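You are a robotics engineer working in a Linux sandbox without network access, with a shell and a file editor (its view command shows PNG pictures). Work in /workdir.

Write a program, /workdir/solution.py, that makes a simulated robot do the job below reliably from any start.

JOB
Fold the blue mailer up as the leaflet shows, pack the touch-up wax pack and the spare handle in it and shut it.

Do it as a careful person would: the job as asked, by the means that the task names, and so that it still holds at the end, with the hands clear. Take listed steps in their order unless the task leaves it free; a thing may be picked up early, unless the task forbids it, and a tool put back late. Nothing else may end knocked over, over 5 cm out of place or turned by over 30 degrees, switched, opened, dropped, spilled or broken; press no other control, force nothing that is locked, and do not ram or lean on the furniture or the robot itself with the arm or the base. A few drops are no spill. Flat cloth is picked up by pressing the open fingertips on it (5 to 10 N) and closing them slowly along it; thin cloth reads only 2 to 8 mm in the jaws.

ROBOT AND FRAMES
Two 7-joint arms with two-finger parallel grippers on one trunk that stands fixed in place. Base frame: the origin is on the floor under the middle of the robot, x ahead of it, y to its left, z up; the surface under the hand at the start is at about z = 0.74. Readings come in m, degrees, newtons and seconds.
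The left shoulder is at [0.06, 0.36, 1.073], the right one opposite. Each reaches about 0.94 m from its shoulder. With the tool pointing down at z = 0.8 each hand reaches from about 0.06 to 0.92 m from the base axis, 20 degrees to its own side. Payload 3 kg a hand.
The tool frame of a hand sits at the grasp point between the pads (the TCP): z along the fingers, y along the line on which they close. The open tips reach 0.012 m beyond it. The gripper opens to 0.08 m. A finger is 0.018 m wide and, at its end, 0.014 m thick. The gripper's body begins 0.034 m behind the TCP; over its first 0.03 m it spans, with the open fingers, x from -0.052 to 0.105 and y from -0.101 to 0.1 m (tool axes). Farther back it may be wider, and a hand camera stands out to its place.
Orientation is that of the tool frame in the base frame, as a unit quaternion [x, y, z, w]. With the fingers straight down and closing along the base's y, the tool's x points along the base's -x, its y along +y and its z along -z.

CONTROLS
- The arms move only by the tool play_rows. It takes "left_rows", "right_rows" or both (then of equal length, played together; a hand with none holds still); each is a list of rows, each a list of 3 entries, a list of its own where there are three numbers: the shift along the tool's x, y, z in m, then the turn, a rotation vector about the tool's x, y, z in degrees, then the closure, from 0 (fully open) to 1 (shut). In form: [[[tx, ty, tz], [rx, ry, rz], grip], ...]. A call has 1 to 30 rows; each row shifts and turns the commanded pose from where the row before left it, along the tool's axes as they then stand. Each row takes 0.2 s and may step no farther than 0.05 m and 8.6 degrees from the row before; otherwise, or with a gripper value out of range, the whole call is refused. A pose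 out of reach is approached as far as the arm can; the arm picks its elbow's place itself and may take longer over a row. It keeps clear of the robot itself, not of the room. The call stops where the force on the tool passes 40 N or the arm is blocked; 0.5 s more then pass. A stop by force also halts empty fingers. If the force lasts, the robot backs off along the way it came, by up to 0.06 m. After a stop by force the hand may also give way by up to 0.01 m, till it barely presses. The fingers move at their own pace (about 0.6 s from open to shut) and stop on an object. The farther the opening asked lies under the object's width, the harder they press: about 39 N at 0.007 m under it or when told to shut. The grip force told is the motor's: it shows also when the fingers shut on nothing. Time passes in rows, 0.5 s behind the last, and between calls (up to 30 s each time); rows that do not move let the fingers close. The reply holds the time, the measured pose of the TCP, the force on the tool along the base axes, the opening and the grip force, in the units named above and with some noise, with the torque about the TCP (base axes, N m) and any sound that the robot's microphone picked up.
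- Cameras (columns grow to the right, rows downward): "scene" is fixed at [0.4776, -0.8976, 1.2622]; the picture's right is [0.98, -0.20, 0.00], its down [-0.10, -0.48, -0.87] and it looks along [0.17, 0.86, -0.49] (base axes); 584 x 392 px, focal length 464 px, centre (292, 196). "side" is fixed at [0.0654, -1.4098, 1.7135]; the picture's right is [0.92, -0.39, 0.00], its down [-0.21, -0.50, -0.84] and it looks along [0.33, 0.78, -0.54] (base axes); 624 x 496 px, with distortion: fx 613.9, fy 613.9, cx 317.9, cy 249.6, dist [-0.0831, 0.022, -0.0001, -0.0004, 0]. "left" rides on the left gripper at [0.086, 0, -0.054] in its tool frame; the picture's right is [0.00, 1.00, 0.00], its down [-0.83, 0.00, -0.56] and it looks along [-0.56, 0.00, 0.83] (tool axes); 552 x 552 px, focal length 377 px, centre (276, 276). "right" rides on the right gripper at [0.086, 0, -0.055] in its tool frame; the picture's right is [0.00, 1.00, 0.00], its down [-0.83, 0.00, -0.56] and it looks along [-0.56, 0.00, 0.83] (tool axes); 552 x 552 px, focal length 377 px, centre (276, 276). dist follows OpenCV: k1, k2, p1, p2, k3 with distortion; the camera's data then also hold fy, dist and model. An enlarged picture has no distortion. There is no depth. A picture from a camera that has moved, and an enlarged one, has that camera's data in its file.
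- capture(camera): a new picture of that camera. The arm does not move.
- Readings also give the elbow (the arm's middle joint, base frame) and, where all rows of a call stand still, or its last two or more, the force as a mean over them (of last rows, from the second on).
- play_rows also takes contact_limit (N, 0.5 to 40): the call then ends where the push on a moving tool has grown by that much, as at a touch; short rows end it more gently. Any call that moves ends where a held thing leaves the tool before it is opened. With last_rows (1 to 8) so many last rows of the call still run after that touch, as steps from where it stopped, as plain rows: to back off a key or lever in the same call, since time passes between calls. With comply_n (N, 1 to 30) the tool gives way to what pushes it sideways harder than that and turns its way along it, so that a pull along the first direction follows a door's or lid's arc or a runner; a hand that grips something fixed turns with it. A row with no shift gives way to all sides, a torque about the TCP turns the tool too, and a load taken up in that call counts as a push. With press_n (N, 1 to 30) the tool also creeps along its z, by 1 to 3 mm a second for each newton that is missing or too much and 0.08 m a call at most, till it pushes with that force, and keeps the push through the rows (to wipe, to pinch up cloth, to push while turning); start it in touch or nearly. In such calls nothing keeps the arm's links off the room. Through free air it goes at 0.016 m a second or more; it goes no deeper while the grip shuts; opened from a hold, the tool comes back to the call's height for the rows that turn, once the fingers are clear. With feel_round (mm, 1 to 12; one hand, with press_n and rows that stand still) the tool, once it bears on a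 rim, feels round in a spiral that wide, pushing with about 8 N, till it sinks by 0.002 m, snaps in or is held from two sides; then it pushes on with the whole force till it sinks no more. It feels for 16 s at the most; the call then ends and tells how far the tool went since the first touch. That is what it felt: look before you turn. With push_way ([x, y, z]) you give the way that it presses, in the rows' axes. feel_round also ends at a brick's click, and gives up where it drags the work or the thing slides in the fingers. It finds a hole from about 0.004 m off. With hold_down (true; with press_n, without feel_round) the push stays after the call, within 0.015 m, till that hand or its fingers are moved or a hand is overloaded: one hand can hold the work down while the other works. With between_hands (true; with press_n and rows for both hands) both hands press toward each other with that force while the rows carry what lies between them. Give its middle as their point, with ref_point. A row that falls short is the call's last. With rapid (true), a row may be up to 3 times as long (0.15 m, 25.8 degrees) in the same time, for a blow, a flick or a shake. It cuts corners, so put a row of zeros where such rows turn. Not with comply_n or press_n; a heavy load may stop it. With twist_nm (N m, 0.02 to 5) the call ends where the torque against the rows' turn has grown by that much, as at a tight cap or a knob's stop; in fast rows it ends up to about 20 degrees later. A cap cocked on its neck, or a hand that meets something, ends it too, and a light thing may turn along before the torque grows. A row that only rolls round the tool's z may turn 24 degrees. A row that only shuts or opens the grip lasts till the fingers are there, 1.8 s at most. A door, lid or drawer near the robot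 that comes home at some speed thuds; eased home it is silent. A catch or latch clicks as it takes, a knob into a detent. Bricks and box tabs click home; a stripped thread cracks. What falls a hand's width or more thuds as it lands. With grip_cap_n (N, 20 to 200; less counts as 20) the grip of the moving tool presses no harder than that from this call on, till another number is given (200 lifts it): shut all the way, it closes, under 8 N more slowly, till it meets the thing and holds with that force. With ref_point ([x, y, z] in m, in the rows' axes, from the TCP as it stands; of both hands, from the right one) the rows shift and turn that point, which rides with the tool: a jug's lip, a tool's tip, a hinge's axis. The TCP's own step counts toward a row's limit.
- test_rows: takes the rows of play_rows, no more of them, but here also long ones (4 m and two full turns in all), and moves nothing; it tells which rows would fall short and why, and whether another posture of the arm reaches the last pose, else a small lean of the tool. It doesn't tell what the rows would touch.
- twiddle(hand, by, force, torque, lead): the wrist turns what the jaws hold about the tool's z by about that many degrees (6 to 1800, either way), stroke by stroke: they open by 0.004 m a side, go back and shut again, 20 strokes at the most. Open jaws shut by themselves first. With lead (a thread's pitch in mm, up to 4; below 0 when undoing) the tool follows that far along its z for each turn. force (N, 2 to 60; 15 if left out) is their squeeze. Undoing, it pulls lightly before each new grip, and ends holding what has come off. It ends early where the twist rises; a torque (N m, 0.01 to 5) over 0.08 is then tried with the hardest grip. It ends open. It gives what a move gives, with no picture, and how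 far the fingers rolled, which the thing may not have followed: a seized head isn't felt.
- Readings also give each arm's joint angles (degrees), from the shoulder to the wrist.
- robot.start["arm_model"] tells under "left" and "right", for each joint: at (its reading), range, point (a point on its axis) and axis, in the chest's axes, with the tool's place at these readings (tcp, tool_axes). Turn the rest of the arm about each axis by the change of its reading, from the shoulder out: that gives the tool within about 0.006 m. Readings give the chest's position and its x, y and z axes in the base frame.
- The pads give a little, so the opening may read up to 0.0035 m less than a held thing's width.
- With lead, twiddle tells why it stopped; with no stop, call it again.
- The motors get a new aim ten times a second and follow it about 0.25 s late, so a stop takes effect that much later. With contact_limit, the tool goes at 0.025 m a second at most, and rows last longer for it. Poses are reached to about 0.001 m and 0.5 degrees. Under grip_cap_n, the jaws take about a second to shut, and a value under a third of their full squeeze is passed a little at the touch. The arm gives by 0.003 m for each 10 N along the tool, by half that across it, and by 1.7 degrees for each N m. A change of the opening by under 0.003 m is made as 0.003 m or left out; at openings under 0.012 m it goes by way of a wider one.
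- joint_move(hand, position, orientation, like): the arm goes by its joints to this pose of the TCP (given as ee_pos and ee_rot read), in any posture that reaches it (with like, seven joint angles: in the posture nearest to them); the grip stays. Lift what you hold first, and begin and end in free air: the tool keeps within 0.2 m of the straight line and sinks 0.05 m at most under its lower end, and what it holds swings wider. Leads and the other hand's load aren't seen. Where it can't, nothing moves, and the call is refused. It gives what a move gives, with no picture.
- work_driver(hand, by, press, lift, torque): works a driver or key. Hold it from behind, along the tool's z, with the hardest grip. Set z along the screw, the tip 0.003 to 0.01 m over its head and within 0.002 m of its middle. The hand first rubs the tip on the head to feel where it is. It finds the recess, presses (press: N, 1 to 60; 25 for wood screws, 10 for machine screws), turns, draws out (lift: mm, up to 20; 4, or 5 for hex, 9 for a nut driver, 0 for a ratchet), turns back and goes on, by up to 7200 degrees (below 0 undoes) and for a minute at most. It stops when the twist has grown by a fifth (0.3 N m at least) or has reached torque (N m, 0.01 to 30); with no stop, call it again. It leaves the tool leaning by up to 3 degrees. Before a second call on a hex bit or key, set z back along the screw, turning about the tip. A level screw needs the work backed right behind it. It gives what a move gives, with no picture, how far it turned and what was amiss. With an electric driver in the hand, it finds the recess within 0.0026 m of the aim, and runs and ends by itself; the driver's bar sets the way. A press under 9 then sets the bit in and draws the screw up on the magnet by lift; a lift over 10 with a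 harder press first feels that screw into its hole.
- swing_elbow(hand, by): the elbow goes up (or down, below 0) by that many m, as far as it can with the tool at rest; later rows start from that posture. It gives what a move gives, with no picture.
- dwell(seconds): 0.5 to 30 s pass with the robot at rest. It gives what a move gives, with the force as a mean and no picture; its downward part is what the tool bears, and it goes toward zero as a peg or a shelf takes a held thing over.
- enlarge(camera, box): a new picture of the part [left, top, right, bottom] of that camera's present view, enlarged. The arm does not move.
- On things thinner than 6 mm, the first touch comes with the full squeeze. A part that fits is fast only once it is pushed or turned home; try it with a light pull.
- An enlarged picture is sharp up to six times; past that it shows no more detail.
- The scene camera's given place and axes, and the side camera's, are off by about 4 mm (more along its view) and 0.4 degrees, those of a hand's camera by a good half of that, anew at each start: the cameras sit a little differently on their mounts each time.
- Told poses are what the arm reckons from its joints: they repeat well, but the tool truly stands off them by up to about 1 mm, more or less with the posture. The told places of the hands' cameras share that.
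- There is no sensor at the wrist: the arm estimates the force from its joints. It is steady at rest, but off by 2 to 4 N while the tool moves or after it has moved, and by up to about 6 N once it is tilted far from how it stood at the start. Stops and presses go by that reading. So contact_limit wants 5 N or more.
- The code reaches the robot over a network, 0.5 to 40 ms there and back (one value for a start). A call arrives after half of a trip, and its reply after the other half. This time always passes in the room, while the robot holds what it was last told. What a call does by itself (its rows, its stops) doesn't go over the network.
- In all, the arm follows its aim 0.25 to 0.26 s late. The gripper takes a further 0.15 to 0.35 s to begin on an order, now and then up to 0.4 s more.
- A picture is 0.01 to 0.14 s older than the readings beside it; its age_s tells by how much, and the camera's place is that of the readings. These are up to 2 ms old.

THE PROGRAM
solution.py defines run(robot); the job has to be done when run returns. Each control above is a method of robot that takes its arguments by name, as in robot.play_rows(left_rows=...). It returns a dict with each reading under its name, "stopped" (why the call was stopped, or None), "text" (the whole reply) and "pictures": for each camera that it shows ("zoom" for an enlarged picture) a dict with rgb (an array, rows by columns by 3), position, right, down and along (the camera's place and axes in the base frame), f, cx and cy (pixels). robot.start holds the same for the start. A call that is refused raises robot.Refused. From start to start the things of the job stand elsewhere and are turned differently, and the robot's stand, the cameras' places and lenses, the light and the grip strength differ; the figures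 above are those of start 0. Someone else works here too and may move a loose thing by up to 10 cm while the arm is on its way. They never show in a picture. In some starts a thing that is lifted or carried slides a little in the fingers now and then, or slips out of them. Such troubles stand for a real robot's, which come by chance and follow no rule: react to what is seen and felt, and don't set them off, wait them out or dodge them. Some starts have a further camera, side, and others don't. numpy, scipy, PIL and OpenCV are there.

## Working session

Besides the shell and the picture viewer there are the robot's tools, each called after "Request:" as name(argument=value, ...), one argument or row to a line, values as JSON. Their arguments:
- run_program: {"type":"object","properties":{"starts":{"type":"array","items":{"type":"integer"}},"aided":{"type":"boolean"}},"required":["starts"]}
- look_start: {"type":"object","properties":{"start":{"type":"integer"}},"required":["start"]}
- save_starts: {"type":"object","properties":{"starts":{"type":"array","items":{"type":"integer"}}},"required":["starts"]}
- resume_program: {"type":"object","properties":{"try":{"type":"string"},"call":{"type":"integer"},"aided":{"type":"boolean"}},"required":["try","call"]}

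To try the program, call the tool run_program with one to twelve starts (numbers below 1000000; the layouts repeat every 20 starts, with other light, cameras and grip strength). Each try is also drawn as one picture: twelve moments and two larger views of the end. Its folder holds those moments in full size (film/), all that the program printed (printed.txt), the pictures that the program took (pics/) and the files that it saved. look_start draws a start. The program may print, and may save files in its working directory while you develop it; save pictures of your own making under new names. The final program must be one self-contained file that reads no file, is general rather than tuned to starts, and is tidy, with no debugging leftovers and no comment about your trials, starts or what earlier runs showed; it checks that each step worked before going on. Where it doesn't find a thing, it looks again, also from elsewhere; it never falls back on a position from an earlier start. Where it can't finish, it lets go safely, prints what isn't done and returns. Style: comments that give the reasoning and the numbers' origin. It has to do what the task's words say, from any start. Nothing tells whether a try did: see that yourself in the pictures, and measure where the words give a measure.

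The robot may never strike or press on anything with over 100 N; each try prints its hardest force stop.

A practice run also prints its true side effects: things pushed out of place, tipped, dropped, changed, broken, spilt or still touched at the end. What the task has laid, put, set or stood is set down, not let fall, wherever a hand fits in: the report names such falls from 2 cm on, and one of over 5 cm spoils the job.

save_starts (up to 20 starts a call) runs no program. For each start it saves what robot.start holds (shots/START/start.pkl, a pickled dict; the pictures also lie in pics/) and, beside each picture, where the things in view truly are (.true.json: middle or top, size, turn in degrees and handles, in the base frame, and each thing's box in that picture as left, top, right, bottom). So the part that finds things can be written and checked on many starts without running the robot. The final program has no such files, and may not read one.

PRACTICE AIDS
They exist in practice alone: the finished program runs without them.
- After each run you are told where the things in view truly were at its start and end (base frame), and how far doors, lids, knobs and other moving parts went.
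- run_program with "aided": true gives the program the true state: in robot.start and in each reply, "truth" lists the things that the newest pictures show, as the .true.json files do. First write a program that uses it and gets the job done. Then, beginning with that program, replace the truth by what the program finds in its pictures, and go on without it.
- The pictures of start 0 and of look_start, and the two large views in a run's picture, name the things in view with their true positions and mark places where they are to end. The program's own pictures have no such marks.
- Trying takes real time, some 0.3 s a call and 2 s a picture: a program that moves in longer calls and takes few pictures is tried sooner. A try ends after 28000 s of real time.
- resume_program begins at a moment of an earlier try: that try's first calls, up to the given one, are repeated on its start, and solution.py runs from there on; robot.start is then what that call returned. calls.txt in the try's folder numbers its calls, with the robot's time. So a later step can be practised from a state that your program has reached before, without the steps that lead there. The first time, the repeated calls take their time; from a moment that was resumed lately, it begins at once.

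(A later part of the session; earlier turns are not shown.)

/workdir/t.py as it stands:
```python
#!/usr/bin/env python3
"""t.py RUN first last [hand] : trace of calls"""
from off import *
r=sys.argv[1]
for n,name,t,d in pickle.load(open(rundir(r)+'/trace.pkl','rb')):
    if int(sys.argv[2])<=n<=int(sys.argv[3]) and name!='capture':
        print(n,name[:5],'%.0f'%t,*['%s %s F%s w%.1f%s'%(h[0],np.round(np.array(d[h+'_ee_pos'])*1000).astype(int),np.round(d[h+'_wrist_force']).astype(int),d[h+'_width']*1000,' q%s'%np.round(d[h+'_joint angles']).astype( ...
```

Request:
resume_program(
  try="053_start8",
  call=316,
  aided=true,
)

```text
start 8: the program ran to its end; ended at 701 s after 138 calls; force stops 0; side effects: none; picture: runs/054_start8/film.png
truly, at the start (base frame, m): blue mailer middle [0.679, 0.167, 0.741], turned 136.0 degrees; touch-up wax pack middle [0.68, -0.315, 0.749], turned 66.0 degrees; blue mailer inside top [0.676, 0.164, 0.743], turned 136.0 degrees; spare handle middle [0.838, 0.312, 0.749], turned -75.0 degrees; blue mailer tuck flap middle [0.508, -0.01, 0.741], turned to -0.0 degrees (shut 90.0, open 0.0); blue mailer left lid wing middle [0.637, -0.026, 0.741], turned to 0.0 degrees (shut 90.0, open 0.0); blue mailer lid middle [0.563, 0.047, 0.741], turned to -0.0 degrees (shut 90.0, open 0.0); blue mailer left back ear middle [0.703, 0.028, 0.741], turned to 0.0 degrees (shut 90.0, open 0.0); blue mailer back wall middle [0.62, 0.106, 0.741], turned to -0.0 degrees (shut 90.0, open 0.0); blue mailer right lid wing middle [0.488, 0.119, 0.741], turned to -0.0 degrees (shut 90.0, open 0.0); blue mailer right back ear middle [0.54, 0.187, 0.741], turned to 0.0 degrees (shut 90.0, open 0.0); blue mailer left outer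 wall middle [0.768, 0.081, 0.741], turned to -0.0 degrees (shut 90.0, open 0.0); blue mailer left wall top middle [0.793, 0.057, 0.741], turned to 0.0 degrees (shut 90.0, open 0.0); blue mailer left inner wall middle [0.816, 0.034, 0.741], turned to 0.0 degrees (shut 90.0, open 0.0)
truly, at the end (base frame, m): blue mailer middle [0.637, 0.0, 0.741], turned -91.0 degrees; touch-up wax pack middle [0.719, -0.421, 0.749], turned 0.0 degrees; blue mailer inside top [0.641, 0.0, 0.743], turned -91.0 degrees; spare handle middle [0.789, 0.407, 0.749], turned -6.0 degrees; blue mailer tuck flap middle [0.7, -0.001, 0.934], turned to 1.0 degrees (shut 90.0, open 0.0); blue mailer left lid wing middle [0.7, 0.103, 0.855], turned to 0.0 degrees (shut 90.0, open 0.0); blue mailer lid middle [0.698, -0.001, 0.855], turned to 4.2 degrees (shut 90.0, open 0.0); blue mailer right lid wing middle [0.696, -0.105, 0.855], turned to 1.4 degrees (shut 90.0, open 0.0); blue mailer left front ear middle [0.607, 0.092, 0.772], turned to 86.4 degrees (shut 90.0, open 0.0); blue mailer left back ear middle [0.672, 0.092, 0.773], turned to 83.2 degrees (shut 90.0, open 0.0); blue mailer front wall middle [0.582, 0.001, 0.772], turned to 87.8 degrees (shut 90.0, open 0.0); blue mailer left outer wall middle [0.639, 0.124, 0.742], turned to 0.2 degrees (shut 90.0, open 0.0); blue mailer back wall middle [0.694, -0.001, 0.772], turned to 84.5 degrees (shut 90.0, open 0.0); blue mailer right wall top middle [0.636, -0.09, 0.804], turned to 69.7 degrees (shut 90.0, open 0.0); blue mailer left wall top middle [0.64, 0.158, 0.742], turned to 0.3 degrees (shut 90.0, open 0.0); blue mailer left inner wall middle [0.64, 0.191, 0.742], turned to 0.2 degrees (shut 90.0, open 0.0)
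truly, parts that move: blue mailer tuck flap turns from 90 (shut) to 0 (open) degrees: -0 at the start, -0 to 1.4 on the way, 1 at the end; blue mailer left lid wing turns from 90 (shut) to 0 (open) degrees: 0 at the start, 0 to 0 on the way, 0 at the end; blue mailer lid turns from 90 (shut) to 0 (open) degrees: -0 at the start, -0 to 12.5 on the way, 4.2 at the end; blue mailer left back ear turns from 90 (shut) to 0 (open) degrees: 0 at the start, -26.9 to 149.8 on the way, 83.2 at the end; blue mailer back wall turns from 90 (shut) to 0 (open) degrees: -0 at the start, -0 to 147.7 on the way, 84.5 at the end; blue mailer right lid wing turns from 90 (shut) to 0 (open) degrees: -0 at the start, -0.5 to 4 on the way, 1.4 at the end; blue mailer right back ear turns from 90 (shut) to 0 (open) degrees: 0 at the start, -26.9 to 155.5 on the way, 89.5 at the end; blue mailer left outer wall turns from 90 (shut) to 0 (open) degrees: -0 at the start, -0 to 0.2 on the way, 0.2 at the end
rolling the right side wall in: nothing was felt under the fingers
rolling the right side wall in: the mailer does not look as it should
rolling the right side wall in: the mailer does not look as it should
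rolling the right side wall in: the mailer does not look as it should
Not done: rolling the right side wall in, raising the left side wall,
```

```bash
cd /workdir && ./t.py 54 317 365 right "A=right outer wall,right wall top,right inner wall,back wall,right back ear"; ./L 54 12 | cut -c1-170
```

```text
317 dwell 527 r [ 616 -163 1058] F[0 0 2] w79.9 35.3 None None 74.0 86.2
319 play_ 534 r [ 662 -240  936] F[ 0 -1  3] w79.9 None None 1.4 74.2 None
320 play_ 535 r [ 662 -240  868] F[-1  0  3] w79.9 None 1.3 1.4 74.3 None
321 play_ 535 r [ 661 -238  868] F[-2  0  3] w79.9 None 1.3 1.4 74.3 None
322 play_ 537 r [ 696 -128  868] F[-1  0  4] w79.9 35.1 1.3 1.4 74.4 86.2
323 play_ 538 r [ 644 -129  868] F[0 0 3] w79.9 34.7 1.3 1.4 91.8 87.1
324 play_ 541 r [ 686 -128  868] F[-1  0  3] w79.9 34.7 1.3 1.4 86.1 86.4
325 play_ 543 r [ 641 -238  868] F[0 1 3] w79.9 None 1.3 1.3 85.1 None
326 play_ 549 r [ 637 -245  813] F[0 0 2] w0.0 34.7 1.3 1.3 83.8 None
327 play_ 549 r [ 637 -246  812] F[-1  0  2] w0.0 34.7 1.3 1.3 83.8 None
328 play_ 556 r [636 -80 815] F[-2 -1  4] w51.5 90.4 62.0 12.0 83.4 90.1
329 play_ 563 r [636 -81 782] F[ 0 -1  4] w31.0 90.3 97.5 56.4 85.5 89.8
330 play_ 567 r [636 -89 782] F[-2  0  1] w13.1 89.7 69.8 107.7 85.7 89.5
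331 play_ 568 r [636 -88 780] F[ 0 -3  1] w13.3 89.8 69.7 107.7 85.7 89.5
332 play_ 569 r [635 -88 777] F[ 0 -2  3] w13.3 89.8 69.8 107.6 85.6 89.5
333 play_ 570 r [636 -88 777] F[ 1 -4 -1] w9.2 90.3 68.6 111.4 85.6 89.8
334 play_ 572 r [636 -89 776] F[-1 -2  5] w9.2 90.3 68.6 111.4 85.6 89.8
335 play_ 572 r [636 -89 776] F[-2 -2 10] w9.2 90.2 68.8 111.2 85.6 89.7
336 play_ 573 r [636 -89 776] F[-3 -5 14] w9.2 90.3 68.7 111.3 85.6 89.8
337 play_ 574 r [637 -89 777] F[-3 -5 13] w9.2 90.3 68.7 111.3 85.6 89.9
338 play_ 574 r [637 -89 777] F[-3 -4 17] w9.2 90.3 68.7 111.3 85.6 89.8
339 play_ 575 r [637 -89 776] F[-4 -4 19] w9.2 90.3 68.9 111.2 85.6 89.8
340 play_ 576 r [637 -89 776] F[-5 -5 23] w9.2 90.3 69.0 111.0 85.6 89.8
341 play_ 576 r [637 -89 776] F[-8 -6 26] w9.2 90.3 69.2 110.9 85.6 89.9
342 play_ 577 r [637 -89 776] F[-9 -7 30] w9.2 90.3 69.4 110.6 85.6 89.9
343 play_ 578 r [637 -88 776] F[-8 -6 29] w9.2 90.3 69.8 110.3 85.6 89.9
344 play_ 579 r [637 -88 776] F[-11  -8  35] w9.2 90.4 70.4 109.7 85.6 89.9
345 play_ 580 r [637 -89 776] F[ 1 -2  3] w9.2 90.3 70.8 109.3 85.6 89.8
346 play_ 581 r [636 -89 776] F[-1 -1  1] w30.2 89.9 69.5 109.2 85.5 89.5
347 play_ 582 r [636 -79 826] F[ 0  0 -1] w30.2 89.9 69.5 109.2 85.5 89.5
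348 play_ 583 r [636 -79 827] F[0 0 0] w0.0 89.9 69.5 109.2 85.5 89.5
349 play_ 584 r [635 -84 819] F[ 0 -2  1] w0.0 89.8 69.5 109.2 85.5 89.5
350 play_ 585 r [636 -83 818] F[-2 -2  4] w0.0 89.9 69.5 109.1 85.5 89.5
351 play_ 586 r [636 -83 817] F[-3 -3  7] w0.0 89.9 69.4 109.2 85.5 89.5
352 play_ 586 r [636 -83 817] F[-4 -3  9] w0.0 89.9 69.4 109.2 85.5 89.5
353 play_ 587 r [636 -83 817] F[-4 -4 12] w0.0 90.1 69.2 109.4 85.5 89.6
354 play_ 588 r [636 -83 817] F[-4 -3 15] w0.0 90.0 69.3 109.3 85.5 89.5
355 play_ 588 r [636 -83 817] F[-5 -3 17] w0.0 90.0 69.3 109.3 85.5 89.5
356 play_ 589 r [636 -83 816] F[-7 -4 21] w0.0 90.1 69.2 109.4 85.5 89.6
357 play_ 590 r [636 -82 816] F[-8 -4 23] w0.0 90.4 68.8 109.7 85.5 90.0
358 play_ 591 r [636 -82 816] F[-9 -5 28] w0.0 90.4 68.8 109.7 85.5 90.1
359 play_ 593 r [635 -84 873] F[ 0 -1 -2] w0.0 89.8 69.5 109.0 None 89.5
360 play_ 594 r [ 635  -84 1005] F[-1 -1  0] w0.0 None None 109.0 85.5 None
361 play_ 595 r [ 635  -83 1005] F[-1  0  0] w0.0 None None 108.9 85.5 None
362 play_ 598 r [ 635  -83 1005] F[-1  0  0] w0.0 None 69.5 None 85.5 None
363 play_ 599 r [ 635  -83 1005] F[ 1 -1  0] w0.0 89.8 69.5 108.9 None 89.5
364 play_ 600 r [ 635  -83 1005] F[ 1 -1  0] w0.0 89.8 69.5 108.9 None 89.5
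365 play_ 601 r [ 635  -83 1005] F[ 0 -1  0] w0.0 89.8 69.5 108.9 85.5 89.5
/workdir/runs/054_start8
PRINT rolling the right side wall in: the mailer does not look as it should
  v13,14 0.69 1s (636.3 -0.6 -90.7) err[0.2 -1.2 -0.7] F89 L5 B84 be+86(90) be-82 fe-87 fe+89 o+35(90)
  v15 0.63 0s (636.0 1.9 -90.7) err[-2.2 -2.0 -0.2] F90 L7 B83 be+86 be-84 fe-87 fe+90 o+35
  v16 0.57 0s (634.1 2.0 -90.9) err[-2.2 -2.9 -0.4] F91(88) L7 B82 be+85 be-82 fe-87 fe+90 o+35
  v16 0.57 0s (634.1 2.0 -90.9) err[-2.2 -2.9 -0.4] F91(88) L7 B82 be+85 be-82 fe-87 fe+90 o+35
  v17 0.59 0s (638.2 0.8 -90.9) err[-1.1 1.2 -0.4] F87 L5 B85 be+86 be-82 fe-87 fe+89 o+35
  v17 0.59 0s (638.2 0.8 -90.9) err[-1.1 1.2 -0.4] F87 L5 B85 be+86 be-82 fe-87 fe+89 o+35
  v18 0.46 0s (634.2 -0.5 -90.3) err[0.3 -2.8 0.3] F89 L7 B83 be+86 be-82 fe-87 fe+89 o+35
  v18 0.40 0s (633.8 -0.4 -91.6) err[0.1 -3.2 -1.1] F91 L9(4) B81(84) be+85 be-82 fe-87 fe+89 o+35
PRINT rolling the right side wall in: the mailer does not look as it should
PRINT Not done: rolling the right side wall in, raising the left side wall, rolling the left side wall in,
END #454 t=701 peak=38 cpu=5
```

```bash
cd /workdir && wc -l src/*
```

```text
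  115 src/1_base.py
  151 src/2_arms.py
  111 src/3_model.py
  192 src/4_vision.py
  153 src/5_table.py
  207 src/6_poses.py
  726 src/7_job.py
   10 src/8_run.py
 1665 total
```

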